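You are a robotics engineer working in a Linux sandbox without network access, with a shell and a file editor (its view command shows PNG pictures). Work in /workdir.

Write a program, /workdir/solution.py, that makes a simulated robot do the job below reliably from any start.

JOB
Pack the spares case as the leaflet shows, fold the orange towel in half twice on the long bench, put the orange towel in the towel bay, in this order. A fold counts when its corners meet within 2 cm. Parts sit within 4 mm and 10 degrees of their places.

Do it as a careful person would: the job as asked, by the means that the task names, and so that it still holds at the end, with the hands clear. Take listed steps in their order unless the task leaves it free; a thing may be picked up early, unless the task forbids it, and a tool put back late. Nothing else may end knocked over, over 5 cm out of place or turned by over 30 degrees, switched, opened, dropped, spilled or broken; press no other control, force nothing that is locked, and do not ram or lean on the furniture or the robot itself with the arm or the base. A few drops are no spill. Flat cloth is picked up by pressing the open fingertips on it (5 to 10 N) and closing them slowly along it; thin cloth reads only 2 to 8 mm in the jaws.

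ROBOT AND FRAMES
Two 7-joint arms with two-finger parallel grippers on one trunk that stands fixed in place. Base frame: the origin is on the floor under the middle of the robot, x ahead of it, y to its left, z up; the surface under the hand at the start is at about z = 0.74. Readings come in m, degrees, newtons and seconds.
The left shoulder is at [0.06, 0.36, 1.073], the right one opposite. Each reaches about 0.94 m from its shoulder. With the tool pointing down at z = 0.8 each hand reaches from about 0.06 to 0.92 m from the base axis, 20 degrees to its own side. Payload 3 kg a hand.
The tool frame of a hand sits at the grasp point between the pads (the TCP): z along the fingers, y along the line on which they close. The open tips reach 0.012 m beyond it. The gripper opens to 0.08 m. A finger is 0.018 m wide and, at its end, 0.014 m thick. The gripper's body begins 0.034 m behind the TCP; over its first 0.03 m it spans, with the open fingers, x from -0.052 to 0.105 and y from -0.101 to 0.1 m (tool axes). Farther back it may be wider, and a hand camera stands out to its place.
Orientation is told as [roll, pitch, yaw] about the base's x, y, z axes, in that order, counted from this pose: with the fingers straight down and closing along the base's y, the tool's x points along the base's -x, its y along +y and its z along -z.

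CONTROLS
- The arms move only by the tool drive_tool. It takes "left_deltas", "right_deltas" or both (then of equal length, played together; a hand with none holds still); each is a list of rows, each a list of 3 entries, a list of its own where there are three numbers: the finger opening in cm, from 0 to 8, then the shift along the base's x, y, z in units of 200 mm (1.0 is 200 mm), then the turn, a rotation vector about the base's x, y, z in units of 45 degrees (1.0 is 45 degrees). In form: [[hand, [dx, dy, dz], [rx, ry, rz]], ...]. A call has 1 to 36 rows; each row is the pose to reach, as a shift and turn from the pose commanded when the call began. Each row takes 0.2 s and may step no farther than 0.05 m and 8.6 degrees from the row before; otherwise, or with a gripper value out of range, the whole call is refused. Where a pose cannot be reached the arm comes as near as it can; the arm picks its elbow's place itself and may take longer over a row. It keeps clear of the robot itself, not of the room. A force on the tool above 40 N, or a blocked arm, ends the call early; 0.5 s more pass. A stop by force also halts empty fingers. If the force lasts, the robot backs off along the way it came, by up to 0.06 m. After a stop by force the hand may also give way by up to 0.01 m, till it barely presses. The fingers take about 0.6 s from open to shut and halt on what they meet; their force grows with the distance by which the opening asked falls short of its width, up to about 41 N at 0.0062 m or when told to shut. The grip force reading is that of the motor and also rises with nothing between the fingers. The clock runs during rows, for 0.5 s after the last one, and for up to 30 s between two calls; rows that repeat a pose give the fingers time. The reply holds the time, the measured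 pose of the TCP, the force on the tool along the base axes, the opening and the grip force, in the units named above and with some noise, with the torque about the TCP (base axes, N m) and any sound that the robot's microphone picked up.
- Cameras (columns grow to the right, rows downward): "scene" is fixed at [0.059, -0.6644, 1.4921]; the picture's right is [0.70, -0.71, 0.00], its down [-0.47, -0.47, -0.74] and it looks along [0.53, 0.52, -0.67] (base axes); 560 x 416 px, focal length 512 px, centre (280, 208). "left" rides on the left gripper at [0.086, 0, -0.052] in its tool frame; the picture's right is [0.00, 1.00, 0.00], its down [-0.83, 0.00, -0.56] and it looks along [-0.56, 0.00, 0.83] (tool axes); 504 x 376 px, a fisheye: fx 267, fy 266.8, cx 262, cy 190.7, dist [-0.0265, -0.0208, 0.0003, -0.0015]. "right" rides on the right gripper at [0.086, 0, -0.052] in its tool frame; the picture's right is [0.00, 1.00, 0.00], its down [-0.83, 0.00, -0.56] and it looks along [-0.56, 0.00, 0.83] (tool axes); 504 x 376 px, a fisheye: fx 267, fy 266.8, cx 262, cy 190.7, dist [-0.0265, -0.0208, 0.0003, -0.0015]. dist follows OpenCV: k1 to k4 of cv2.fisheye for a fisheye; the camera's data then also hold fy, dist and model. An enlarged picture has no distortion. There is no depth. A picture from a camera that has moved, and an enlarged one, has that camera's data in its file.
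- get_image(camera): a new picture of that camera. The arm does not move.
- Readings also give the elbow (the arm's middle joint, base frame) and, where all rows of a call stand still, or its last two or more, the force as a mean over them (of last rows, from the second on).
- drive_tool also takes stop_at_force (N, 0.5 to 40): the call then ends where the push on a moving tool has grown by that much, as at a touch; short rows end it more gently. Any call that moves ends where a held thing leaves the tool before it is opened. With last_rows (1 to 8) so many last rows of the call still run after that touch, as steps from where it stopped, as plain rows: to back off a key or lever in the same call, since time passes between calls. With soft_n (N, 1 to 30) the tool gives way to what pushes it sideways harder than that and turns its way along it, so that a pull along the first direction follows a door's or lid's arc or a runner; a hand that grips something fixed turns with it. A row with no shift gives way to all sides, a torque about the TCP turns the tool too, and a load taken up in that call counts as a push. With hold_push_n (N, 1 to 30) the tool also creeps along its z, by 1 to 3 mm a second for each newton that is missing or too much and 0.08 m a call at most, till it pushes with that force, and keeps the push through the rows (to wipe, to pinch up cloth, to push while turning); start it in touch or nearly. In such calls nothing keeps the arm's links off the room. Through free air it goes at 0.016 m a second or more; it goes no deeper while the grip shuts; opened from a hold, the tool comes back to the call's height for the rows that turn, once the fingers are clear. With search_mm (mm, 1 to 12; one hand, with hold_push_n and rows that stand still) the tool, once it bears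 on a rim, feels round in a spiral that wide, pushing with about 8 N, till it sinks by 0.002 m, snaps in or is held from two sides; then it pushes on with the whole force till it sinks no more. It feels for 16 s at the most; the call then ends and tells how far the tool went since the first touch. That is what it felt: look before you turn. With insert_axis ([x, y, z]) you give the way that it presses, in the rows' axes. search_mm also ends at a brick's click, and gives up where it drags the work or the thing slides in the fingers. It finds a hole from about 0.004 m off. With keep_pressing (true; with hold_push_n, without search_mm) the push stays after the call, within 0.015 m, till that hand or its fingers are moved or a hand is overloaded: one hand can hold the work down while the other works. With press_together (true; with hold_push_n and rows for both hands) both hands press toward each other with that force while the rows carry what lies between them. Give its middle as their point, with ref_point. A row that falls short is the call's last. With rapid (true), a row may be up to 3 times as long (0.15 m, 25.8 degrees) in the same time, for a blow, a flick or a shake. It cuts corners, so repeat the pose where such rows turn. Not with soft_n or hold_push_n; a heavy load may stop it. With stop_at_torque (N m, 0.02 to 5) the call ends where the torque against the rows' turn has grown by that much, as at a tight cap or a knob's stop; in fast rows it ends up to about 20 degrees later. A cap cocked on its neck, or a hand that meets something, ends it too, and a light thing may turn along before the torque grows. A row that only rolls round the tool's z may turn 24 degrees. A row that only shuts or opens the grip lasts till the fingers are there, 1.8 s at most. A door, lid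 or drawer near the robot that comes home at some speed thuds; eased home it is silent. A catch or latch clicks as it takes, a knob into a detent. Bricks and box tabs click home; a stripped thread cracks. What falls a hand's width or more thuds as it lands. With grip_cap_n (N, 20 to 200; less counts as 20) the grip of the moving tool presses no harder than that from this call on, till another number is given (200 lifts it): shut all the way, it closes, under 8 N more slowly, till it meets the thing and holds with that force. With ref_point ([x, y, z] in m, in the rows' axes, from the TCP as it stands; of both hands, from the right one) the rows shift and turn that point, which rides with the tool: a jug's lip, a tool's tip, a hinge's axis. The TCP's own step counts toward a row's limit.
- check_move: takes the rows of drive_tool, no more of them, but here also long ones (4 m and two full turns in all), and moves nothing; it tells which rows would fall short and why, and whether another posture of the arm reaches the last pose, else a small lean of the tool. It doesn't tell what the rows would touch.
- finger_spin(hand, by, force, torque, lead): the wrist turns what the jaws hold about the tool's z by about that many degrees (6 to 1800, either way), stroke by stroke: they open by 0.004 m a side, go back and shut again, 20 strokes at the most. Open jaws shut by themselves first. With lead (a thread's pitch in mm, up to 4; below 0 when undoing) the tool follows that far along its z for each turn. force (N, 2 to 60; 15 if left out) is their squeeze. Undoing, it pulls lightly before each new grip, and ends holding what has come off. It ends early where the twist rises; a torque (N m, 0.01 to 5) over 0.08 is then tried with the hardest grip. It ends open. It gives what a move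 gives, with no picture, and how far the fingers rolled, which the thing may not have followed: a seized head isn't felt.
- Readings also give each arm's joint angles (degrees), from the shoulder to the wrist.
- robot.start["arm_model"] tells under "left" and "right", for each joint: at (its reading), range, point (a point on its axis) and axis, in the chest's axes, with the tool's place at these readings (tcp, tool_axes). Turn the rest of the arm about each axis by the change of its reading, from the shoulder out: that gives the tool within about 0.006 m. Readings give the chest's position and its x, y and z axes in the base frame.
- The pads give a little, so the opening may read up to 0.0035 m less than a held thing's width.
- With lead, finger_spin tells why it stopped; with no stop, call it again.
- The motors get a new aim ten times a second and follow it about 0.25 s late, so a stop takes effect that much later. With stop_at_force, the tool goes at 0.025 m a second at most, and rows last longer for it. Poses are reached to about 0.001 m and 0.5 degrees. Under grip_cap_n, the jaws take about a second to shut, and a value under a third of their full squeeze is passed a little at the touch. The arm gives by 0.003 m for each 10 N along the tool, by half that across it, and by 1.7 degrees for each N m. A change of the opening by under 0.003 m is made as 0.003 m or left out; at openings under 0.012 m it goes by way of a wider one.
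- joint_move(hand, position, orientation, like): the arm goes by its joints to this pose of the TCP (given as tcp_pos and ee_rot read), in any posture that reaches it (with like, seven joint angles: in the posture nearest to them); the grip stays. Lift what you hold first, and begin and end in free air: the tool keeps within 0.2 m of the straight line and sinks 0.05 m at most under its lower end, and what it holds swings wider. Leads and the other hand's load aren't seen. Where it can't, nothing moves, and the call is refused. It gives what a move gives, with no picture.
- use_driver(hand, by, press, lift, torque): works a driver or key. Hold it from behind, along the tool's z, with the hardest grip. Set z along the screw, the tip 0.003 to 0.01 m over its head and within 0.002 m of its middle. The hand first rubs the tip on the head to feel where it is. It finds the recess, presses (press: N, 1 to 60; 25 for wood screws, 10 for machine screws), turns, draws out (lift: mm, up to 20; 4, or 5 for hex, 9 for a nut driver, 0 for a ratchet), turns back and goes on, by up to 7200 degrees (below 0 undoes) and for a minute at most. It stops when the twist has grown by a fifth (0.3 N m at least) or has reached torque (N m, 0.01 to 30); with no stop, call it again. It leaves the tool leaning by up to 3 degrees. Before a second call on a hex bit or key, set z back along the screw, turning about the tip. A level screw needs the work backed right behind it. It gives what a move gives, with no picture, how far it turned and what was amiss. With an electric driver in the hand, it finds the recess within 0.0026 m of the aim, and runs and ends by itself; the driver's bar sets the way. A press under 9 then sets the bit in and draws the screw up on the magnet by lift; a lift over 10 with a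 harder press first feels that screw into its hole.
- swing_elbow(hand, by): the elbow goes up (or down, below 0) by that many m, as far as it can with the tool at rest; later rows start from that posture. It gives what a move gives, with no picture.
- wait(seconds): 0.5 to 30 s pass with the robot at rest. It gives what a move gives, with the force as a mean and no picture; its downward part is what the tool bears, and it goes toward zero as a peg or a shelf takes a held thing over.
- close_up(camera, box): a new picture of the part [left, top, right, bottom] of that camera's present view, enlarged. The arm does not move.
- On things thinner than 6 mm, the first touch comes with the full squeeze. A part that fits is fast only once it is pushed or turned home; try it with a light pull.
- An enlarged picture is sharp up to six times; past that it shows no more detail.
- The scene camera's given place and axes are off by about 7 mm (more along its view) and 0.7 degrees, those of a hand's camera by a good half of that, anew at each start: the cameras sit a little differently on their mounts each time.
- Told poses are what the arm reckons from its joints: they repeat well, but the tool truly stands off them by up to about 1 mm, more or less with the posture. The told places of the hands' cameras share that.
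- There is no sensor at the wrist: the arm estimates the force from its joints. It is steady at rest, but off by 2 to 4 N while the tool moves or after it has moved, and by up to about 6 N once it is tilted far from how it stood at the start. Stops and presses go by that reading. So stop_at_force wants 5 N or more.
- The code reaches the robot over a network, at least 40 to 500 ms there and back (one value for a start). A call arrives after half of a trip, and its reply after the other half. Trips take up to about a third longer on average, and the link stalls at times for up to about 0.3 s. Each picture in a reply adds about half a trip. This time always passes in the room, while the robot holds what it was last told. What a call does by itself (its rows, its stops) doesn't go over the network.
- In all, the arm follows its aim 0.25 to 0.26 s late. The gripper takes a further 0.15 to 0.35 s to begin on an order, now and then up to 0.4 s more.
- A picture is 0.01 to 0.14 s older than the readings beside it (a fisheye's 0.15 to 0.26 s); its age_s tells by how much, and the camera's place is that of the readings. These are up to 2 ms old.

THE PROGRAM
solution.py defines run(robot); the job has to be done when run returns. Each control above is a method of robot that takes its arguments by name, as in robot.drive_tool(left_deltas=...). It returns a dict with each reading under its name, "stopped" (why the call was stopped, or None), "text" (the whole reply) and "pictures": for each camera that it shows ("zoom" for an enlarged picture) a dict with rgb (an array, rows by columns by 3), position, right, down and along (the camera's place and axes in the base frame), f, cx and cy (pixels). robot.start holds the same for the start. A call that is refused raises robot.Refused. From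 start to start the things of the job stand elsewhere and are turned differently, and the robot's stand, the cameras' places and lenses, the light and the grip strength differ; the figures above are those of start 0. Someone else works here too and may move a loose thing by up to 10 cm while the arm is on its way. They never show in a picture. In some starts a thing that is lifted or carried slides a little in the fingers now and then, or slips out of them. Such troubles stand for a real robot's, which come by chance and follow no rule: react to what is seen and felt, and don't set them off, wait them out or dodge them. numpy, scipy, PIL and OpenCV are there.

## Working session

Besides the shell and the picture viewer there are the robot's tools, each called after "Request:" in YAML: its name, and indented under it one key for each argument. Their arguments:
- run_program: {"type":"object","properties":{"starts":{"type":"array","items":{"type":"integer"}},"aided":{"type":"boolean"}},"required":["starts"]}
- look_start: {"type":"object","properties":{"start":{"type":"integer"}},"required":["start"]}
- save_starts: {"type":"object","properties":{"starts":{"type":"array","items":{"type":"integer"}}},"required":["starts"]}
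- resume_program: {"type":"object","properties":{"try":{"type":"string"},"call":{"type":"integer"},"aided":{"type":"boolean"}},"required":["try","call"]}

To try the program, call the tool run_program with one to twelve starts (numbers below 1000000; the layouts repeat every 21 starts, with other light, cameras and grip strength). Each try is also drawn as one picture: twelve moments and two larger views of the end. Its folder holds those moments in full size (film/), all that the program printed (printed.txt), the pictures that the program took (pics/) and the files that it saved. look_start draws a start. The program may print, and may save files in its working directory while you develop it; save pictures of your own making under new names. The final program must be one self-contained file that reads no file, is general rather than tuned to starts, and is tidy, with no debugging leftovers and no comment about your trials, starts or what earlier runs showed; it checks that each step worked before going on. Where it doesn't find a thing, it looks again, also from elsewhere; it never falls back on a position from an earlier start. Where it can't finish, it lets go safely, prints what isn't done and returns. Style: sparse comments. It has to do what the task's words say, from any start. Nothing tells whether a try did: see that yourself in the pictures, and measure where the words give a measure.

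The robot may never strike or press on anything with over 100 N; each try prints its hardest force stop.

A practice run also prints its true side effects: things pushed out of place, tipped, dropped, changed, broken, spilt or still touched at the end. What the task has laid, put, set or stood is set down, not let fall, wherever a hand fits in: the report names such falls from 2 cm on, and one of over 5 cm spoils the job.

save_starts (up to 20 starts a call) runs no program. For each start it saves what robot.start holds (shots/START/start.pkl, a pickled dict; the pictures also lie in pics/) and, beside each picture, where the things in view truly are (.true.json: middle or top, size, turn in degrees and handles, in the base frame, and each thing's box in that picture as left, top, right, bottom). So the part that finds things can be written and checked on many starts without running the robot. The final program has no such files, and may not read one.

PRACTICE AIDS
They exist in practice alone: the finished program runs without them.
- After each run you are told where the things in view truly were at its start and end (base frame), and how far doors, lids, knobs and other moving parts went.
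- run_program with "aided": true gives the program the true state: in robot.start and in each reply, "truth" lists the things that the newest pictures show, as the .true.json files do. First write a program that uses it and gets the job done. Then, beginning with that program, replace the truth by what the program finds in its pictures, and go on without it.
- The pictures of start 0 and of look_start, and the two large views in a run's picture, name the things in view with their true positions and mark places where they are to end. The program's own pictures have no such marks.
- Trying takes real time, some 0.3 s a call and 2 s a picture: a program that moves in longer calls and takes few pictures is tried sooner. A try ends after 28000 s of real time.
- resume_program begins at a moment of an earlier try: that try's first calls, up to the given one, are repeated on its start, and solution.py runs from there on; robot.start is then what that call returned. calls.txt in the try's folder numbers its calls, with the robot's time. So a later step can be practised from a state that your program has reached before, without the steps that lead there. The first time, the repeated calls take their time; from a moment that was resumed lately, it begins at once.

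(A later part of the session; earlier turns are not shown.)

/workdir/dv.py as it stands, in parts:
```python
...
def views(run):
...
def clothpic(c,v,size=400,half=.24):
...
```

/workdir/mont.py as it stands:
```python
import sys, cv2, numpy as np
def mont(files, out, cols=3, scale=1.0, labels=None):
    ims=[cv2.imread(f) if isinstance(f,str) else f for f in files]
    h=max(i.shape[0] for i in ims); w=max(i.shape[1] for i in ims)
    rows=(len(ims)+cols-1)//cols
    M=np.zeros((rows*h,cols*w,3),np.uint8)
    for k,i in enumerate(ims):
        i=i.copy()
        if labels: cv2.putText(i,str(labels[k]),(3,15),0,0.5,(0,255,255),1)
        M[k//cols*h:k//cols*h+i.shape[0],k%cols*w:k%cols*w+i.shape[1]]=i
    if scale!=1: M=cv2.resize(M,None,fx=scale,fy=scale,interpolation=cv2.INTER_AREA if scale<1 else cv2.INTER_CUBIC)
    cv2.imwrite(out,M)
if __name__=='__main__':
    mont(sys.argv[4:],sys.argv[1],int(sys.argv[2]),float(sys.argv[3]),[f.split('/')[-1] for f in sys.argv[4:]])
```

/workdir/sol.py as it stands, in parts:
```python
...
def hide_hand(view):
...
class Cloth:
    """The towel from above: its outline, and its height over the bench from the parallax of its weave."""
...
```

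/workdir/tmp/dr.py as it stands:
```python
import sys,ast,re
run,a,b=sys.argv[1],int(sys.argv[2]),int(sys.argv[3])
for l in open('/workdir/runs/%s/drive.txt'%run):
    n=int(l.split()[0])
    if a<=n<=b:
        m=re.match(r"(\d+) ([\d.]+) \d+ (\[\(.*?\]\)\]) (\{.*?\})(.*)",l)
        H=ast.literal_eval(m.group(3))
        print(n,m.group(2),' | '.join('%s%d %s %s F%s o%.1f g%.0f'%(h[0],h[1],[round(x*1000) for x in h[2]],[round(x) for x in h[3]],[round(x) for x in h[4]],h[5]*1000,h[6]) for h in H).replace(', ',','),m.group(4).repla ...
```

```bash
cd /workdir && sed -n 1,448p src/00_core.py
```

```text
"""Pack the spares case, fold the orange towel twice and lay it in the towel bay."""
import copy
import itertools
from typing import NamedTuple

import cv2
import numpy as np
from scipy import ndimage
from scipy.optimize import least_squares, minimize
from scipy.spatial.transform import Rotation

BENCH = 0.74
UP = np.array([0.0, 0.0, 1.0])
DOWNWARD = np.diag([-1.0, 1.0, -1.0])
SIDE = {"left": 1, "right": -1}
OTHER = {"left": "right", "right": "left"}
SHOULDER = {hand: np.array([0.06, 0.36 * side, 1.073]) for hand, side in SIDE.items()}
LENS, SIGHT = np.array([0.086, 0.0, -0.052]), np.array([-0.56, 0.0, 0.83])
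TIP = 0.012
SAFE, TALLEST = 0.9, 0.825
ORIGIN = np.zeros(3), np.eye(3)
PLAY = 0.0045


class Trouble(Exception):
    """A step did not come off."""


# A picture that shows nothing of use can also end in an error of the arithmetic.
FAULTS = Trouble, ValueError, IndexError, ArithmeticError, cv2.error


# ---------------------------------------------------------------- geometry

def unit(v):
    v = np.asarray(v, float)
    return v / (np.linalg.norm(v, axis=-1, keepdims=True) + 1e-12)


def norm(v):
    return np.linalg.norm(v, axis=-1)


def wrap(degrees):
    return (degrees + 180.0) % 360.0 - 180.0


def turn(vector):
    return Rotation.from_rotvec(np.reshape(vector, (-1, 3))).as_matrix().reshape(*np.shape(vector), 3)


def spin(degrees):
    c, s = np.cos(np.radians(degrees)), np.sin(np.radians(degrees))
    return np.array([[c, -s, 0], [s, c, 0], [0, 0, 1.0]])


def lean(degrees):
    c, s = np.cos(np.radians(degrees)), np.sin(np.radians(degrees))
    return np.array([[c, 0, s], [0, 1.0, 0], [-s, 0, c]])


def tool(yaw, pitch=0.0):
    """Tool axes; a positive pitch raises the camera's side."""
    return spin(yaw) @ lean(pitch) @ DOWNWARD


def heading(v):
    return np.degrees(np.arctan2(v[1], v[0]))


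def bearing(degrees):
    return spin(degrees)[:, 0]


def at(xy, z):
    return np.array([xy[0], xy[1], z], float)


def angle(a, b):
    return np.degrees(np.arccos(np.clip(np.sum(unit(a) * unit(b), -1), -1, 1)))


def swing(a, b):
    """The rotation vector of the shortest turn from direction a to b."""
    axis = np.cross(a, b)
    if norm(axis) < 1e-9:
        axis = np.cross(a, [0.6, 0.8, 0.0])
    return unit(axis) * np.radians(angle(a, b))


def turn_between(Ra, Rb):
    return Rotation.from_matrix(Rb @ Ra.T).as_rotvec()


def yaw_and_tilt(R):
    tilt = swing(-UP, R[:, 2])
    return heading(-(turn(-tilt) @ R)[:, 0]), tilt


# ---------------------------------------------------------------- pictures

class View:
    """A picture with the place of its camera."""

    def __init__(self, data, mount=np.zeros(6)):
        self.data = data
        self.rgb = np.ascontiguousarray(data["rgb"])
        self.shape = self.rgb.shape[:2]
        self.focal = np.array([data["f"], data.get("fy", data["f"])], float)
        self.centre = np.array([data["cx"], data["cy"]], float) - 0.5
        self.dist = data["dist"] if data.get("model") == "fisheye" else None
        u, _, vt = np.linalg.svd(np.array([data["right"], data["down"], data["along"]], float).T)
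        self.told = np.array(data["position"], float), u @ vt
        self.hidden = np.zeros(self.shape, bool)
        self.maps = {}
        self.remount(mount)

    def remount(self, mount):
        position, axes = self.told
        self.eye = position + axes @ mount[:3]
        self.axes = axes @ turn(mount[3:])

    def project(self, points):
        c = (np.asarray(points) - self.eye) @ self.axes
        if self.dist is None:
            return self.centre + self.focal * c[..., :2] / np.maximum(c[..., 2:], 1e-3)
        r = np.hypot(c[..., 0], c[..., 1]) + 1e-12
        t = np.minimum(np.arctan2(r, c[..., 2]), 1.4)
        bent = t * (1 + sum(k * t ** (2 * i + 2) for i, k in enumerate(self.dist)))
        return self.centre + self.focal * c[..., :2] * (bent / r)[..., None]

    def on_plane(self, z):
        """For an enlarged picture: the points at a height that its pixels show."""
        u, v = np.meshgrid(np.arange(self.shape[1]), np.arange(self.shape[0]))
        rays = np.dstack([(np.dstack([u, v]) - self.centre) / self.focal, np.ones(self.shape)]) @ self.axes.T
        return self.eye + rays * (z - self.eye[2]) / np.minimum(rays[..., 2:], -0.05)

    def inside(self, pixels, border=0):
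        return ((pixels >= border) & (pixels <= np.array(self.shape[::-1]) - 1 - border)).all(-1)

    def sample(self, image, pixels):
        if not pixels.size:
            return np.zeros(pixels.shape[:-1] + image.shape[2:], image.dtype)
        got = cv2.remap(image, np.float32(pixels).reshape(-1, pixels.shape[-2], 2), None, cv2.INTER_LINEAR)
        return got.reshape(pixels.shape[:-1] + image.shape[2:])

    def colour(self):
        if "colour" not in self.maps:
            self.maps["colour"] = cv2.GaussianBlur(np.float32(self.rgb), (0, 0), 0.8) / 255
        return self.maps["colour"]

    def tone(self):
        """Log ratios of red and of blue to green, and log brightness."""
        if "tone" not in self.maps:
            r, g, b = cv2.split(np.log(self.colour() + 0.02))
            self.maps["tone"] = cv2.merge([r - g, b - g, (r + g + b) / 3])
        return self.maps["tone"]

    def cover(self, *hulls):
        """The pixels within the convex hulls of sets of points."""
        mask = np.zeros(self.shape, np.uint8)
        for points in hulls:
            if ((points - self.eye) @ self.axes[:, 2]).min() > 0.005:
                cv2.fillConvexPoly(mask, cv2.convexHull(np.int32(self.project(points).clip(-9e3, 9e3))), 1)
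        return mask > 0

    def sees(self, pixels, border=2):
        return self.inside(pixels, border) & (self.sample(self.hidden.view(np.uint8), pixels) == 0)


# ---------------------------------------------------------------- the arms

def box_corners(low, high):
    return np.array(list(itertools.product(*zip(low, high))))


def hand_boxes(opening):
    """The gripper as boxes (low corner, high corner) in the tool frame; the four of the fingers come first."""
    g = opening / 2
    return np.array([
        [[-0.009, g, -0.012], [0.009, g + 0.0155, TIP]],
        [[-0.009, -g - 0.0155, -0.012], [0.009, -g, TIP]],
        [[-0.011, g + 0.004, -0.036], [0.011, g + 0.027, -0.010]],
        [[-0.011, -g - 0.027, -0.036], [0.011, -g - 0.004, -0.010]],
        [[-0.021, -0.103, -0.070], [0.021, 0.103, -0.034]],
        [[-0.032, -0.105, -0.130], [0.032, 0.105, -0.065]],
        [[-0.052, -0.018, -0.086], [-0.020, 0.018, -0.044]],
        [[0.076, -0.016, -0.087], [0.101, 0.016, -0.054]],
        [[0.076, -0.016, -0.087], [0.113, 0.016, -0.068]],
        [[0.020, -0.008, -0.102], [0.085, 0.008, -0.070]],
        [[-0.050, -0.050, -0.290], [0.050, 0.050, -0.110]],
        [[-0.066, -0.090, -0.160], [0.066, 0.090, -0.115]],
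    ])


def hand_gaps(p, R, opening, points):
    """For stacks of poses: how far each box of the hand is from the nearest of some points."""
    points = points[norm(points - p.mean(0)) < 0.32 + norm(p - p.mean(0)).max()]
    boxes = hand_boxes(opening)
    if not len(points):
        return np.ones((len(p), len(boxes)))
    local = np.float32((points - p[:, None]) @ R)
    gaps = []
    for low, high in np.float32(boxes):
        x, y, z = (np.maximum(low[k] - local[..., k], local[..., k] - high[k]) for k in range(3))
        outside = np.sqrt(np.maximum(x, 0) ** 2 + np.maximum(y, 0) ** 2 + np.maximum(z, 0) ** 2)
        gaps.append((outside + np.minimum(np.maximum(np.maximum(x, y), z), 0)).min(1))
    return np.array(gaps).T


def hide_hand(view):
    p, R = view.tool
    g = view.opening / 2
    pad = box_corners([-0.0095, g - 0.0007, -0.007], [0.0095, g + 0.0157, TIP])
    link = np.r_[box_corners([-0.01, g + 0.007, -0.007], [0.01, g + 0.017, -0.005]),
                 box_corners([-0.012, g + 0.017, -0.026], [0.012, g + 0.028, -0.021])]
    root = box_corners([-0.012, g + 0.011, -0.04], [0.012, g + 0.028, -0.021])
    body = [box_corners([-0.025, y, -0.06], [0.024, y + 0.03, -0.033]) for y in np.arange(-0.105, 0.1, 0.03)]
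    pieces = [piece * [1, side, 1] for piece in (pad, link, root) for side in (1, -1)] + body
    view.hidden = view.cover(*[piece @ R.T + p for piece in pieces])


def posture(hand, p, R):
    """Wrist, elbow and joints 5 to 7 of an arm with its elbow up, for stacks of tool poses."""
    shoulder = SHOULDER[hand]
    upper, fore = 0.3266, 0.3928
    z = R[..., 2]
    flange = p - 0.207 * z
    out = unit((flange - shoulder) * [1, 1, 0])
    offset = unit(np.cross(z, np.cross(out, UP)))
    for _ in range(8):
        wrist = flange - 0.088 * offset
        span = norm(wrist - shoulder)
        line = unit(wrist - shoulder)
        across = unit(np.cross(UP, line))
        over = np.cross(line, across)
        s = np.clip(span, 0.1, upper + fore - 1e-3)
        a = np.arccos((upper ** 2 + s ** 2 - fore ** 2) / (2 * upper * s))[..., None]
        b = np.arccos((fore ** 2 + s ** 2 - upper ** 2) / (2 * fore * s))[..., None] + 0.2116
        forearm = np.cos(b) * line - np.sin(b) * over
        offset = unit(offset + unit(forearm - np.sum(forearm * z, -1, keepdims=True) * z))
    elbow = shoulder + upper * (np.cos(a) * line + np.sin(a) * over)
    hinge = np.cross(offset, z)
    q7 = np.degrees(np.arctan2(np.sum(offset * R[..., 1], -1), -np.sum(offset * R[..., 0], -1)))
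    return wrist, elbow, span, angle(hinge, across), angle(forearm, z), wrap(SIDE[hand] * -q7 + 45) - 45


def strain(hand, p, R, nearest=0.3):
    """How awkward tool poses are for an arm: 0 is easy, 1 and more is out of reach."""
    _, _, span, q5, q6, q7 = posture(hand, p, R)
    return np.max([(span - 0.62) / 0.09, 1 + (nearest - span) / 0.1, (q5 - 45) / 70, (29 - q6) / 32, (q6 - 115) / 40,
                   (np.abs(q7 + 45) - 115) / 42, 0 * span], axis=0)


def arms_apart(left, right):
    """The room between the forearms and wrists of the two arms, for stacks of their tool poses."""
    t = np.linspace(0, 1, 7)[:, None]
    links = []
    for hand, (p, R) in zip(SIDE, (left, right)):
        wrist, elbow, tip, z = (v[..., None, :] for v in (*posture(hand, p, R)[:2], p, R[..., 2]))
        links.append(np.concatenate([elbow + t * (wrist - elbow), tip - (0.14 + 0.12 * t) * z], -2))
    return norm(links[0][..., None, :] - links[1][..., None, :, :]).min((-1, -2)) - 0.11


def leaning(hand, p, R, degrees):
    """Tool axes with the fingers leaning away from the shoulder, which stretches the reach."""
    axis = np.cross(unit((p - SHOULDER[hand]) * [1, 1, 0]), UP)
    return turn(np.radians(degrees) * axis) @ R


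def eased(hand, p, R, limit=0.7):
    """The tool's axes, leaning no more than the reach calls for."""
    leans = np.array(sorted(range(-24, 40, 3), key=abs))
    options = leaning(hand, p, R, leans[:, None])
    load = strain(hand, np.tile(p, (len(options), 1)), options)
    return options[np.argmin(np.maximum(load, limit) + 0.003 * np.abs(leans))]


def viewpoint(hand, eye, target, yaw):
    """The easiest tool pose, turned little from a yaw, with the camera at an eye and facing a target; and its cost."""
    yaws = np.arange(0, 360, 15)
    R = np.array([turn(swing(tool(y) @ SIGHT, target - eye)) @ tool(y) for y in yaws])
    p = eye - R @ LENS
    cost = np.maximum(strain(hand, p, R), 0.5) + 0.001 * np.abs(wrap(yaws - yaw)) + 0.004 * angle(R[..., 2], -UP)
    return (p[cost.argmin()], R[cost.argmin()]), cost.min()


def route(hand, start, end, t):
    """Poses at the fractions t of the way between two, turning so that the wrist stays within its range."""
    (yaw0, tilt0), (yaw1, tilt1) = yaw_and_tilt(start[1]), yaw_and_tilt(end[1])
    middle0, middle1 = (heading(p - SHOULDER[hand]) - 45 * SIDE[hand] for p in (start[0], end[0]))
    wound0, wound1 = SIDE[hand] * (posture(hand, *map(np.array, zip(start, end)))[-1] + 45)
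    sweep = (wound1 + wrap(yaw1 - middle1 - wound1)) - (wound0 + wrap(yaw0 - middle0 - wound0)) + wrap(middle1 - middle0)
    if abs(sweep) > 335 and norm((end[0] - start[0])[:2]) < 0.1:
        sweep = wrap(sweep)
    t = np.asarray(t)[:, None]
    R = turn(tilt0 + t * (tilt1 - tilt0)) @ turn(np.radians(yaw0 + t * sweep) * UP) @ DOWNWARD
    return start[0] + t * (end[0] - start[0]), R


def rows_needed(hand, start, end):
    _, R = route(hand, start, end, np.linspace(0, 1, 13))
    turning = np.degrees(norm(Rotation.from_matrix(R[1:] @ R[:-1].transpose(0, 2, 1)).as_rotvec())).max() * 12
    return max(norm(end[0] - start[0]) / 0.048, turning / 8.2)


class Rig:
    """The robot's controls in terms of poses in the base frame."""

    def __init__(self, robot):
        self.robot = robot
        self.now = robot.start
        self.asked = {hand: 0.08 for hand in SIDE}
        self.mount = {hand: np.zeros(6) for hand in SIDE}
        self.lens = {}
        for hand in SIDE:
            data = robot.start["pictures"][hand]
            p, R = self.pose(hand)
            local = {key: R.T @ data[key] for key in ("right", "down", "along")}
            self.lens[hand] = View({**data, **local, "position": R.T @ (data["position"] - p)})

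    def pose(self, hand):
        R = Rotation.from_euler("xyz", self.now[hand + "_ee_rot"], degrees=True).as_matrix() @ DOWNWARD
        return np.array(self.now[hand + "_tcp_pos"], float), R

    def opening(self, hand):
        return self.now[hand + "_opening"]

    def wait(self, seconds):
        self.now = self.robot.wait(seconds=seconds)

    def drive(self, rows, **options):
        """Play rows of (position, axes, opening) for one or both hands; returns why they were stopped, if they were."""
        count = len(next(iter(rows.values())))
        for first in range(0, count, 36):
            deltas = {}
            for hand, poses in rows.items():
                p0, R0 = poses[first - 1][:2] if first else self.pose(hand)
                deltas[hand + "_deltas"] = [
                    [float(np.clip(g * 100, 0, 8)), ((p - p0) / 0.2).tolist(),
                     (np.degrees(turn_between(R0, R)) / 45).tolist()] for p, R, g in poses[first:first + 36]]
                self.asked[hand] = poses[first:first + 36][-1][2]
            try:
                self.now = self.robot.drive_tool(**deltas, **options)
            except self.robot.Refused as refusal:
                raise Trouble(f"a move was refused ({refusal})") from None
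            if self.now["stopped"] or "out of reach" in self.now["text"]:
                return self.now["stopped"] or "out of reach"
        return None

    def move_both(self, stops, grip=None, pace=1.0, rest=0, **options):
        """Move hands through as many stops each, in step."""
        rows = {hand: [] for hand in stops}
        paths = [[self.pose(hand), *stops[hand]] for hand in stops]
        for legs in zip(*[list(zip(path, path[1:])) for path in paths]):
            count = int(max(rows_needed(hand, *leg) for hand, leg in zip(stops, legs)) / pace) + 1
            for hand, leg in zip(stops, legs):
                g = self.asked[hand] if grip is None else grip
                rows[hand] += [(p, R, g) for p, R in zip(*route(hand, *leg, np.arange(1, count + 1) / count))]
        return self.drive({hand: poses + poses[-1:] * rest for hand, poses in rows.items()}, **options)

    def move(self, hand, *stops, **options):
        return self.move_both({hand: stops}, **options)

    def go(self, stops, **options):
        """Like move_both, for free air: a move that is cut short is an error."""
        stopped = self.move_both(stops, **options)
        if stopped:
            raise Trouble(f"a move was cut short ({stopped})")

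    def over(self, hand, height=SAFE):
        p, R = self.pose(hand)
        return at(p, max(p[2], height)), R

    def park(self, *hands):
        """Take empty hands up and out to their sides, with the elbows up."""
        homes = {hand: (np.array([0.4, 0.63 * SIDE[hand], 1.05]), tool(0)) for hand in hands}
        away = [hand for hand in hands if self.miss(hand, *homes[hand]) > 0.02]
        if away and self.move_both({hand: [self.over(hand), homes[hand]] for hand in away}):
            for hand in away:
                self.move(hand, self.over(hand))
                self.move(hand, homes[hand])
        for hand in away:
            bent = np.abs(self.now[hand + "_joint angles"])[[2, 4]].max() > 65
            if (bent or self.miss(hand, *homes[hand]) > 0.02) and not self.unwind(hand, *homes[hand]):
                raise Trouble(f"the {hand} arm cannot be parked")

    def unwind(self, hand, p, R):
        """Go by the joints to a pose, with the elbow up and a little outward; whether the arm could."""
        wrist, *_, q7 = posture(hand, p, R)
        like = [-SIDE[hand] * heading(wrist - SHOULDER[hand]) - 24, 30, 22, 115, -20, 40, q7 + 14]
        angles = Rotation.from_matrix(R @ DOWNWARD).as_euler("xyz", degrees=True)
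        try:
            self.now = self.robot.joint_move(hand=hand, position=p.tolist(), orientation=angles.tolist(),
                                             like=[float(q) for q in like])
        except self.robot.Refused:
            return False
        return True

    def untwist(self, hand):
        """Put an empty arm right if its wrist has got wound the other way round."""
        if abs(self.now[hand + "_joint angles"][6] - posture(hand, *self.pose(hand))[-1]) > 100:
            self.move(hand, self.over(hand))
            p = self.pose(hand)[0] + 0.03 * UP
            self.unwind(hand, p, tool(heading(p - SHOULDER[hand])))

    def gather(self, poses, grip):
        """Bring both hands near some poses, a little to their own sides, with the elbows out of each other's way."""
        spots = {hand: at(p, SAFE + 0.02) + [0, 0.07 * SIDE[hand], 0] for hand, (p, _) in poses.items()}
        wide = {hand: (p, eased(hand, p, poses[hand][1])) for hand, p in spots.items()}
        self.move_both({hand: [self.over(hand), wide[hand]] for hand in SIDE}, grip)
        for hand in SIDE:
            if not 3 < self.now[hand + "_joint angles"][2] < 70 or self.miss(hand, *wide[hand]) > 0.02:
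                self.unwind(hand, *wide[hand])

    def set_grip(self, hands, openings, **options):
        return self.drive({hand: [(*self.pose(hand), g) for g in openings] for hand in hands}, **options)

    def miss(self, hand, p, R):
        """How far the hand is from a pose, in m, with a degree counted as a millimetre."""
        p0, R0 = self.pose(hand)
        return max(norm(p - p0), np.degrees(norm(turn_between(R0, R))) / 1000)

    def face(self, hand, eye, target, yaw=None):
        """Bring an empty hand's camera to an eye, or as near as the arm reaches."""
        self.untwist(hand)
        pose, _ = viewpoint(hand, eye, target, yaw_and_tilt(self.pose(hand)[1])[0] if yaw is None else yaw)
        stopped = self.move(hand, self.over(hand), pose, grip=0.08, rest=2)
        if stopped == "out of reach":
            self.wait(0.5)
        elif stopped:
            raise Trouble(f"a move was cut short ({stopped})")

    def look(self, hand, centre=None, radius=None):
        """A picture from a hand's camera: the whole of it, or enlarged about a point."""
        p, R = self.pose(hand)
        if centre is None:
            data = self.robot.get_image(camera=hand)["pictures"][hand]
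        else:
            lens = self.lens[hand]
            local = R.T @ (centre - p)
            half = int(np.clip(lens.focal[0] * np.arctan(radius / norm(local - lens.eye)), 42, 150))
            u, v = np.clip(lens.project(local), half, np.array(lens.shape[::-1]) - half).astype(int).tolist()
            data = self.robot.close_up(camera=hand, box=[u - half, v - half, u + half, v + half])["pictures"]["zoom"]
        view = View(data, self.mount[hand])
        view.hand, view.tool, view.opening = hand, (p, R), self.opening(hand)
        hide_hand(view)
        return view
```

```bash
cd /workdir && cat > tmp/c2.py <<'EOF'
import sys; sys.path.insert(0,'/workdir')
from dv import *
ims=[];labs=[]
for a in sys.argv[1:]:
    run,ns=a.split(':'); V=[v for v in views(run) if v.by=='look']
    for n in map(int,ns.split(',')):
        vs=[v for v in V if v.n<=n][-3:]
        for v in vs: sol.hide_hand(v)
        c=sol.Cloth(vs,vs[0].aim,.0042*{.24:1,.27:1,.2:2}.get(vs[0].radius,4))
        ims.append(clothpic(c,vs[2],380,.2)); labs.append('%s %d'%(run,n))
mont(ims,'/workdir/tmp/o.png',2,1,labs)
EOF
python3 tmp/c2.py 099_start19:319,304 099_start13:413,534
```

```text
(no output)
```

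View /workdir/tmp/o.png

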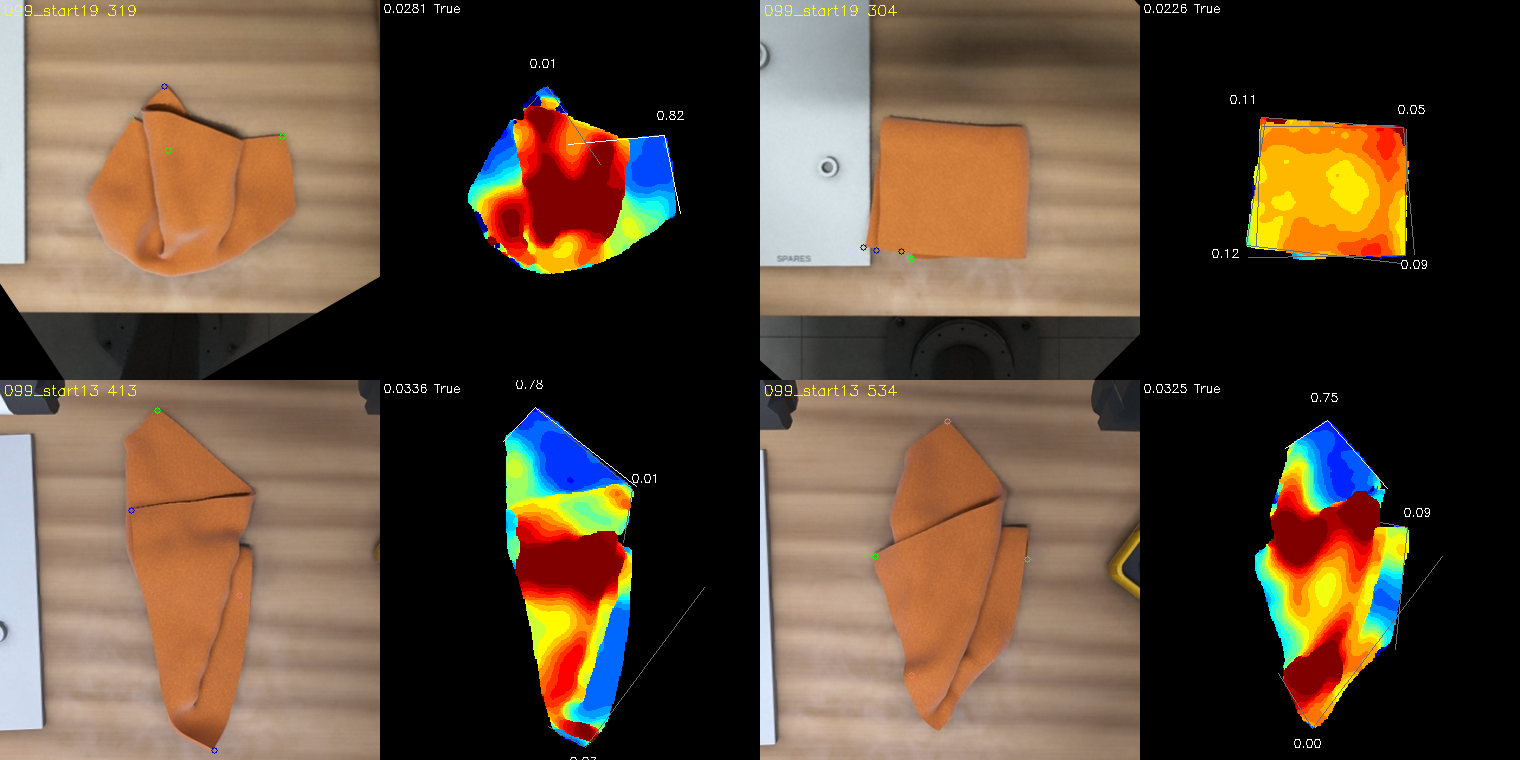

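```bash
cd /workdir && python3 tmp/dr.py 099_start13 414 440 | cut -c1-150 | grep -v '{} *$.*,10[0-9][0-9]\]' ; echo; python3 tmp/dr.py 099_start13 520 525 | cut -c1-150;  echo; python3 tmp/dr.py 099_start13 535 542 | cut -c1-150; grep -h "lift" runs/0[89]*/log.txt | grep -v "), (" | awk '{print $3}' | sort | uniq -c
```

```text
414 973.4 r14 [400,-630,1050] [0,0,0] F[0,2,-1] o79.9 g0 {}   
415 978.1 l19 [653,25,792] [0,0,-86] F[1,-1,2] o44.5 g0 {}   
416 980.6 l4 [654,25,758] [0,0,-86] F[1,1,4] o44.5 g0 {stop_at_force: 6}  stopped in row 4 (left hand): the force on the tool changed
417 990.1 l12 [653,24,757] [0,0,-86] F[0,2,8] o1.0 g1 {hold_push_n: 7}   
418 991.4 l3 [653,25,780] [0,0,-86] F[0,0,0] o0.3 g0 {}   
419 992.4 l1 [654,25,763] [0,0,-86] F[1,0,1] o0.3 g0 {}   
420 995.3 l6 [654,24,763] [0,0,-86] F[0,2,1] o45.6 g0 {}   
421 996.8 l3 [654,24,900] [0,0,-86] F[-1,0,0] o45.6 g0 {}   
422 1000.9 l16 [400,630,1050] [0,0,0] F[0,0,2] o45.6 g0 {}   
424 1007.8 r15 [502,-84,1062] [6,14,50] F[0,3,-2] o79.9 g0 {}   
426 1010.3 r7 [443,-7,1063] [-7,14,25] F[-1,2,-2] o79.9 g0 {}   
428 1012.5 r6 [541,0,1046] [1,30,31] F[-1,3,-3] o79.9 g0 {}   
430 1018.8 r15 [400,-629,1050] [0,0,0] F[-1,1,-1] o79.9 g0 {}   
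431 1023.3 l18 [391,-16,796] [0,0,-84] F[0,0,1] o45.6 g0 {}   
432 1025.8 l4 [392,-16,762] [0,0,-84] F[0,1,3] o45.6 g0 {stop_at_force: 6}  stopped in row 4 (left hand): the force on the tool changed
433 1035.2 l12 [393,-17,760] [0,0,-83] F[2,0,7] o0.0 g4 {hold_push_n: 7}   
434 1036.5 l3 [391,-15,783] [0,0,-84] F[0,0,1] o0.0 g4 {}   
435 1037.4 l1 [394,-17,766] [0,0,-84] F[0,1,3] o0.0 g3 {}   
436 1040.3 l6 [393,-17,767] [0,0,-84] F[0,1,3] o44.9 g0 {}   
437 1041.7 l3 [393,-17,899] [0,0,-84] F[0,1,0] o44.9 g0 {}   
438 1045.5 l15 [400,630,1050] [0,0,0] F[0,-1,1] o44.9 g0 {}   
439 1049.2 r15 [523,-89,1061] [11,16,38] F[0,2,-2] o79.9 g0 {}   

520 1263.9 r15 [400,-630,1051] [0,0,0] F[0,1,0] o79.9 g0 {}   
521 1268.8 l17 [459,20,806] [0,0,-98] F[1,0,1] o44.9 g0 {}   
522 1271.8 l5 [459,21,762] [0,0,-98] F[0,0,4] o44.9 g0 {stop_at_force: 6}  stopped in row 5 (left hand): the force on the tool changed
523 1276.4 l12 [460,20,761] [0,0,-98] F[1,0,7] o3.4 g24 {hold_push_n: 7}   
524 1277.8 l3 [460,21,783] [0,0,-99] F[0,1,1] o3.4 g24 {}   
525 1284.5 l28 [390,-25,765] [0,0,-90] F[-1,1,3] o3.1 g24 {}   

535 1308.6 r14 [401,-629,1050] [0,0,0] F[0,3,0] o79.9 g0 {}   
536 1313.5 l20 [657,-30,791] [0,0,-97] F[0,0,1] o44.5 g0 {}   
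537 1316.1 l4 [658,-29,757] [0,0,-97] F[0,1,3] o44.5 g0 {stop_at_force: 6}  stopped in row 4 (left hand): the force on the tool changed
538 1325.2 l12 [658,-30,756] [0,0,-97] F[0,0,7] o6.8 g2 {hold_push_n: 7}   
539 1326.3 l3 [657,-29,777] [0,0,-97] F[0,0,2] o0.0 g18 {}  stopped in row 3 (left hand): the held thing left the tool;
540 1327.2 l1 [657,-29,763] [0,0,-97] F[0,0,2] o0.0 g19 {}   
541 1330.2 l6 [658,-29,762] [0,0,-97] F[1,0,2] o44.9 g0 {}   
542 1331.5 l3 [657,-29,900] [0,0,-97] F[0,1,0] o44.9 g0 {}   
     26 False
     59 True
```

```bash
cd /workdir && python3 tmp/dr.py 099_start19 260 281 | cut -c1-190; python3 tmp/c2.py 099_start19:259,274 099_start13:312,397
```

```text
260 568.1 l14 [673,107,920] [-3,0,-90] F[0,1,-1] o50.4 g0 | r14 [675,-244,920] [3,0,91] F[1,0,0] o49.9 g0 {}   
262 572.2 l7 [672,38,770] [-3,0,-89] F[0,1,-1] o50.4 g0 | r7 [676,-177,770] [3,0,90] F[0,1,1] o49.9 g0 {}   
263 577.8 l16 [654,36,754] [-8,0,-90] F[3,0,6] o7.4 g18 | r16 [656,-176,754] [8,0,91] F[1,-1,8] o8.5 g6 {hold_push_n: 8}   
264 579.6 l3 [627,37,775] [-3,0,-89] F[0,1,-2] o4.6 g22 | r3 [629,-176,777] [4,0,91] F[1,0,1] o7.6 g5 {}   
265 582.9 l7 [469,50,776] [30,0,-89] F[0,-1,-1] o4.6 g22 | r7 [473,-166,776] [-30,0,90] F[-1,3,2] o7.4 g4 {}   
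266 585.8 l7 [449,50,786] [30,0,-89] F[1,0,-1] o49.5 g0 | r7 [453,-167,786] [-30,0,91] F[0,2,-1] o49.7 g0 {}   
267 587.1 l2 [450,49,857] [30,0,-90] F[0,0,-1] o49.5 g0 | r2 [453,-167,857] [-30,0,91] F[1,1,0] o49.7 g0 {}   
268 590.7 l14 [399,629,1050] [0,0,0] F[1,-2,-2] o49.5 g0 {}   
269 593.4 r7 [439,-130,1021] [-10,13,83] F[0,0,0] o79.8 g0 {}   
271 596.6 r11 [413,-62,1022] [-8,12,24] F[2,0,1] o79.8 g0 {}   
273 598.9 r6 [507,-62,1003] [0,29,30] F[0,0,1] o79.8 g0 {}   
275 604.1 r14 [400,-631,1050] [0,0,0] F[0,0,0] o79.8 g0 {}   
277 616.7 l28 [485,-186,770] [-8,0,179] F[0,1,-1] o59.6 g0 {}   
278 621.9 l18 [486,-161,758] [-19,0,179] F[-1,1,9] o7.6 g22 {hold_push_n: 12}   
279 623.4 l4 [484,-147,780] [-8,0,179] F[0,1,-1] o7.1 g22 {}   
280 625.5 l7 [489,35,784] [30,0,179] F[0,0,-1] o6.9 g22 {}   
281 627.8 l7 [489,54,794] [30,0,179] F[0,1,-2] o49.9 g0 {}   
```

View /workdir/tmp/o.png

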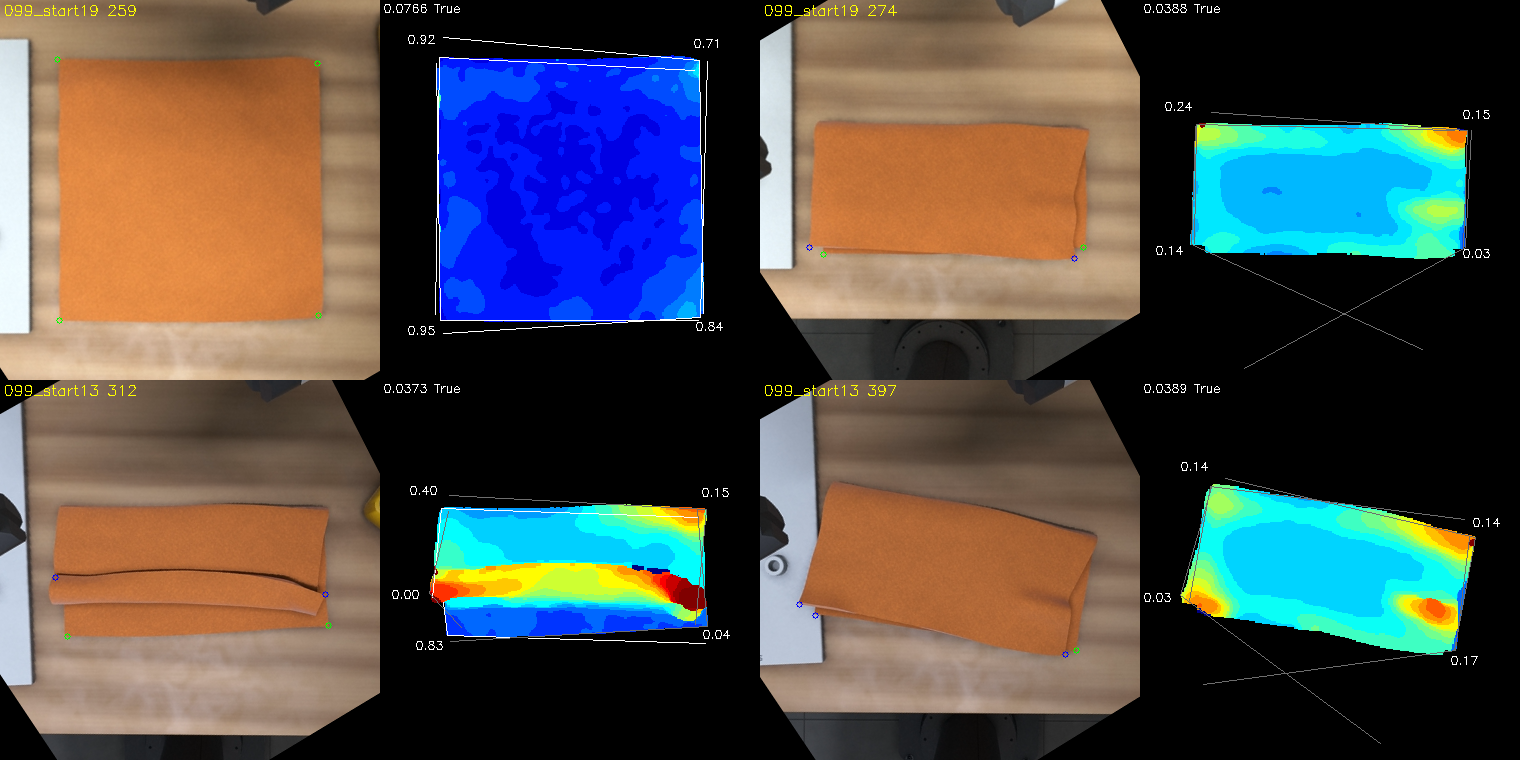

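```bash
cd /workdir && for d in runs/0[6789]*; do if grep -q "STRIP\|STACK" $d/log.txt 2>/dev/null; then echo "== $d"; grep -A2 "STRIP" $d/log.txt | grep "STRIP\|lift" | cut -c1-190 | sed 's/err .*//' ; grep "STACK" $d/log.txt | cut -c1-170; fi; done 2>/dev/null | tail -90; ls exp_*.py | tr '\n' ' '; cat uq.sh; cat exp_f2.py; cat exp_s6.py
```

```text
== runs/072_start9
[28]   STRIP est [[8, 6], [8, 7]] sil [[10, 4], [2, 6]] TRUE [[11, 4], [16, 10]] A moved [[1, -2], [-1, 0]]
[33]   lift True [('l', [0.525, -0.104], 0.0065)]
== runs/082_start4
[675]   STRIP est [[10, -5], [10, 5]] sil [[14, -3], [4, 2]] TRUE [[15, -9], [16, 7]] A moved [[0, 0], [0, 0]]
[681]   lift False [('r', [0.591, 0.191], 0.0603)]
[687]   STRIP est [[-24, -7], [-24, -1]] sil [[36, -6], [60, 0]] TRUE [[15, -10], [-12, 8]] A moved [[21, -4], [64, -6]]
[692]   lift True [('l', [0.54, 0.149], 0.0045)]
== runs/085_start14
[300]   STRIP est None sil None TRUE [[14, 17], [23, -40]] A moved [[-2, -8], [1, -5]]
[310]   lift False [('l', [0.644, -0.044], 0.0404), ('r', [0.657, -0.291], 0.04)]
[367]   STRIP est None sil None TRUE [[10, 6], [20, 26]] A moved [[0, 1], [-1, -3]]
[373]   lift True [('l', [0.658, -0.024], 0.0054), ('r', [0.671, -0.26], 0.0042)]
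[415]   STRIP est [[-1, 6], [-1, 11]] sil [[5, 5], [6, 13]] TRUE [[0, 20], [5, 11]] A moved [[1, -3], [3, 2]]
[418]   lift True [('r', [0.628, -0.265], 0.0079)]
== runs/085_start15
[442]   STRIP est [[6, 2], [6, 1]] sil [[12, 2], [7, -3]] TRUE [[4, 3], [13, 2]] A moved [[1, 8], [1, -2]]
[447]   lift True [('l', [0.584, 0.12], 0.009)]
[538]   STRIP est [[9, -5], [9, 0]] sil [[7, -5], [-2, -4]] TRUE [[8, -6], [13, 2]] A moved [[2, -4], [-1, 0]]
== runs/086_start9
[90]   STRIP est [[4, 2], [16, 2]] gap 7.7 TRUE [[0, 10], [18, 2]] A moved [[3, -8], [-3, -9]] 
[94]   lift True [('l', [0.47, -0.122], 0.0073)]
[105]   STACK est [[11, 2], [4, 0], [-2, 1]] gap 12.5 12.5 TRUE [[2, 10], [4, 4], [-9, 5]] gap 13.0 A'-aim [-2, -1] A moved [7, -8]
[119]   STACK est [[11, 8], [1, 6], [-5, 7]] gap 15.5 15.6 TRUE [[17, 7], [21, 0], [5, 5]] gap 20.6
== runs/093_start0
[645]   STRIP est [[13, 0], [12, 2]] gap 15.8 TRUE [[9, 4], [12, 4]] A moved [[3, -6], [3, 1]] 
[648]   lift True [('r', [0.628, -0.147], 0.0091)]
== runs/093_start20
[435]   STRIP est [[4, -6], [13, 11]] gap 13.9 TRUE [[4, -8], [14, 13]] A moved [[0, -1], [0, 1]] 
[438]   lift True [('r', [0.61, -0.29], 0.0083)]
[447]   STACK est [[4, -7], [8, -5], [1, -15]] gap 15.5 15.5 TRUE [[4, -8], [-2, 0], [-9, -17]] gap 19.2 A'-aim [-1, -6] A moved [6, 1]
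[467]   STACK est [[4, 1], [8, 3], [22, 11]] gap 24.0 28.5 TRUE [[-15, 3], [-31, 9], [-43, -3]] gap 43.3
== runs/099_start13
[312]   STRIP est [[9, -60], [9, -50]] gap 61.2 TRUE [[4, -62], [11, -34]] A moved [[2, -5], [2, 2]] 
[322]   lift False [('l', [0.438, 0.095], 0.0398), ('r', [0.446, -0.141], 0.0398)]
[397]   STRIP est [[16, -7], [18, -60]] gap 60.6 TRUE [[10, -10], [13, 5]] A moved [[1, 5], [3, -7]] 
[402]   lift True [('l', [0.397, -0.092], 0.0044)]
== runs/099_start19
[274]   STRIP est [[11, -6], [17, 4]] gap 13.1 TRUE [[12, -8], [13, 10]] A moved [[-1, -3], [-2, -4]] 
[279]   lift True [('l', [0.484, -0.186], 0.0071)]
[580]   STRIP est [[29, -4], [17, 1]] gap 29.5 TRUE [[13, -6], [18, 14]] A moved [[2, 5], [-3, -9]] 
[587]   lift True [('l', [0.658, 0.064], 0.0053), ('r', [0.684, -0.187], 0.0046)]
[289]   STACK est [[11, -6], [41, -8], [33, -2]] gap 41.8 41.8 TRUE [[11, -7], [51, -13], [39, -14]] gap 52.4 A'-aim [30, -5] A moved [-4, 3]
== runs/099_start9
[431]   STRIP est [[17, -5], [15, -60]] gap 60.9 TRUE [[15, -8], [21, 7]] A moved [[0, -1], [0, -11]] 
[465]   STRIP est [[17, -12], [15, 0]] gap 20.6 TRUE [[17, -19], [19, 5]] A moved [[0, -1], [-3, -8]] 
[472]   lift True [('l', [0.433, 0.133], 0.0043), ('r', [0.437, -0.116], 0.0067)]
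[568]   STRIP est [[15, -8], [23, 5]] gap 17.0 TRUE [[18, -10], [22, 14]] A moved [[-1, -6], [-1, -8]] 
[572]   lift True [('l', [0.467, -0.121], 0.0092)]
[582]   STACK est [[15, -16], [15, -17], [16, -22]] gap 27.3 27.3 TRUE [[18, -10], [2, 8], [6, -16]] gap 24.3 A'-aim [3, -7] A moved [6, 2]
exp_cloth.py exp_collect.py exp_f1.py exp_f2.py exp_full.py exp_k1.py exp_l1.py exp_p1.py exp_p2.py exp_r1.py exp_s1.py exp_s2.py exp_s3.py exp_s4.py exp_s5.py exp_s6.py exp_t1.py exp_t10.py exp_t11.py exp_t12.py exp_t13.py exp_t14.py exp_t15.py exp_t16.py exp_t17.py exp_t18.py exp_t19.py exp_t2.py exp_t20.py exp_t21.py exp_t3.py exp_t30.py exp_t4.py exp_t5.py exp_t6.py exp_t7.py exp_t8.py exp_t9.py exp_u.py exp_u2.py exp_u3.py exp_u4.py exp_u5.py exp_u6.py #!/bin/bash
rm -rf /workdir/tmp/q/*; echo "$1" > /workdir/tmp/queue.txt
exec(open('/workdir/exp_u.py').read().split('class Strip')[0].replace('PREC=0',''))
def run(robot):
    robot=spy(robot); rig=Rig(robot); calibrate(rig); site=true_site(robot); site.towel=cs(robot); tw=Towel(rig,site)
    for _ in range(3): tw.draw_out(tw.look())
    f=tw.fold_twice(.02)
    if f: tw.put_away(*f,.02)
    log('END towel',_tc(),'t',robot.time,'real',time.time()-T0)
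exec(open('/workdir/exp_u.py').read().split('class Strip')[0])
def stow2(self, middle, q):
    rig, case, plans = self.rig, self.site.case, []
    back=self.ways[q.get('axis',0)]
    spot, bay = middle + np.array([q['du'],q['dv']])/1000@self.ways, case.world(BAY)
    off=(spot-middle)
    trail = np.array([[0.1, 0, 0.16], [0.095, 0, 0.118], [0.07, 0, 0.088], [0.04, 0, 0.068]]+[[x/1000,0,z/1000] for x,z in q.get('end',[(10,53),(-10,45)])])
    trail[:,0]+=0.023+off@back; trail[:,1]+=off@np.cross(UP,back)
    for hand, side, pitch in itertools.product(SIDE, (90, -90), range(-32, 33, 8)):
        pose, cost = self.pinch_pose(hand, spot, [heading(back) + side], 0.08, [pitch])
        for yaw, roll in itertools.product(case.yaw + np.array([0, 90, 180, 270]), range(-24, 25, 12)):
            R = turn(np.radians(roll) * bearing(yaw + 90)) @ tool(yaw + side, pitch)
            path = bay + trail @ spin(yaw).T
            turned = np.tile(R, (len(path), 1, 1))
            load = max(cost, self.cost(hand, path, turned, 0.08).max(), 0.6)
            effort = abs(pitch) / 150 + abs(roll) / 60 + rows_needed(hand, pose, (path[0], R)) / 400
            plans.append((load + effort + (load > 0.95), hand, pose, [(p, R) for p in path], yaw, pitch, roll))
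    _, hand, pose, stops, yaw, pitch, roll = min(plans, key=lambda plan: plan[0])
    if not self.pinch({hand: pose}, q.get('w',0.08), 5 * LAYER, q.get('press',10), 0.012):
        return False
    lifted = [(at(spot + ahead * back, BENCH + height), pose[1]) for ahead, height in q.get('up',((0.03, 0.065), (0.06, 0.12), (0.06, 0.2)))]
    rig.go({hand: [*lifted, (at(stops[0][0], BENCH + 0.2), stops[0][1]), stops[0]]}, pace=0.8, rest=2)
    log('   held',rig.opening(hand)*1000,pitch,roll)
    rig.move(hand, *stops[1:], pace=0.6)
    self.ways=self.ways @ spin(yaw - heading(back)).T; self.st(' down',0)
    self.release([hand],.08)
    self.place = bay
def run(robot):
    robot=spy(robot); rig=Rig(robot); site=true_site(robot); C=cs(robot); site.towel=C; Towel.find_home=lambda s:(0,0); tw=Towel(rig,site)
    tw.ways=np.array([[0,1,0],[-1,0,0.]]); k=np.argsort(C[:,2]); c0=np.array([.531,.082,BENCH])
    if C[0,1]<0.1: c0=np.array([.605,-.099,BENCH]); tw.ways=np.array([bearing(89),bearing(-1)])
    def st(tag,pic=1):
        C=cs(robot)[k]; T=C@tw.ways.T; c=np.array(robot.T['orange towel']['centre'])
        log(tag,_mm(T[1:]-T[0]),'z',_mm(C[:,2]-BENCH),'gap %.1f'%(tw.gap(T,0)*1000),'centre',_mm((c-site.case.world(BAY))@tw.ways.T),'A-c',_mm(T[0]-c@tw.ways.T),'cz',_mm(c[2:]-BENCH),'t',robot.time); 
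        if pic: shot(robot,c,50)
        return at(c,BENCH)
    st('start',0); tw.st=st
    par=nextpar(); stow2(tw,c0,par); rig.park(*SIDE); st(par)
```

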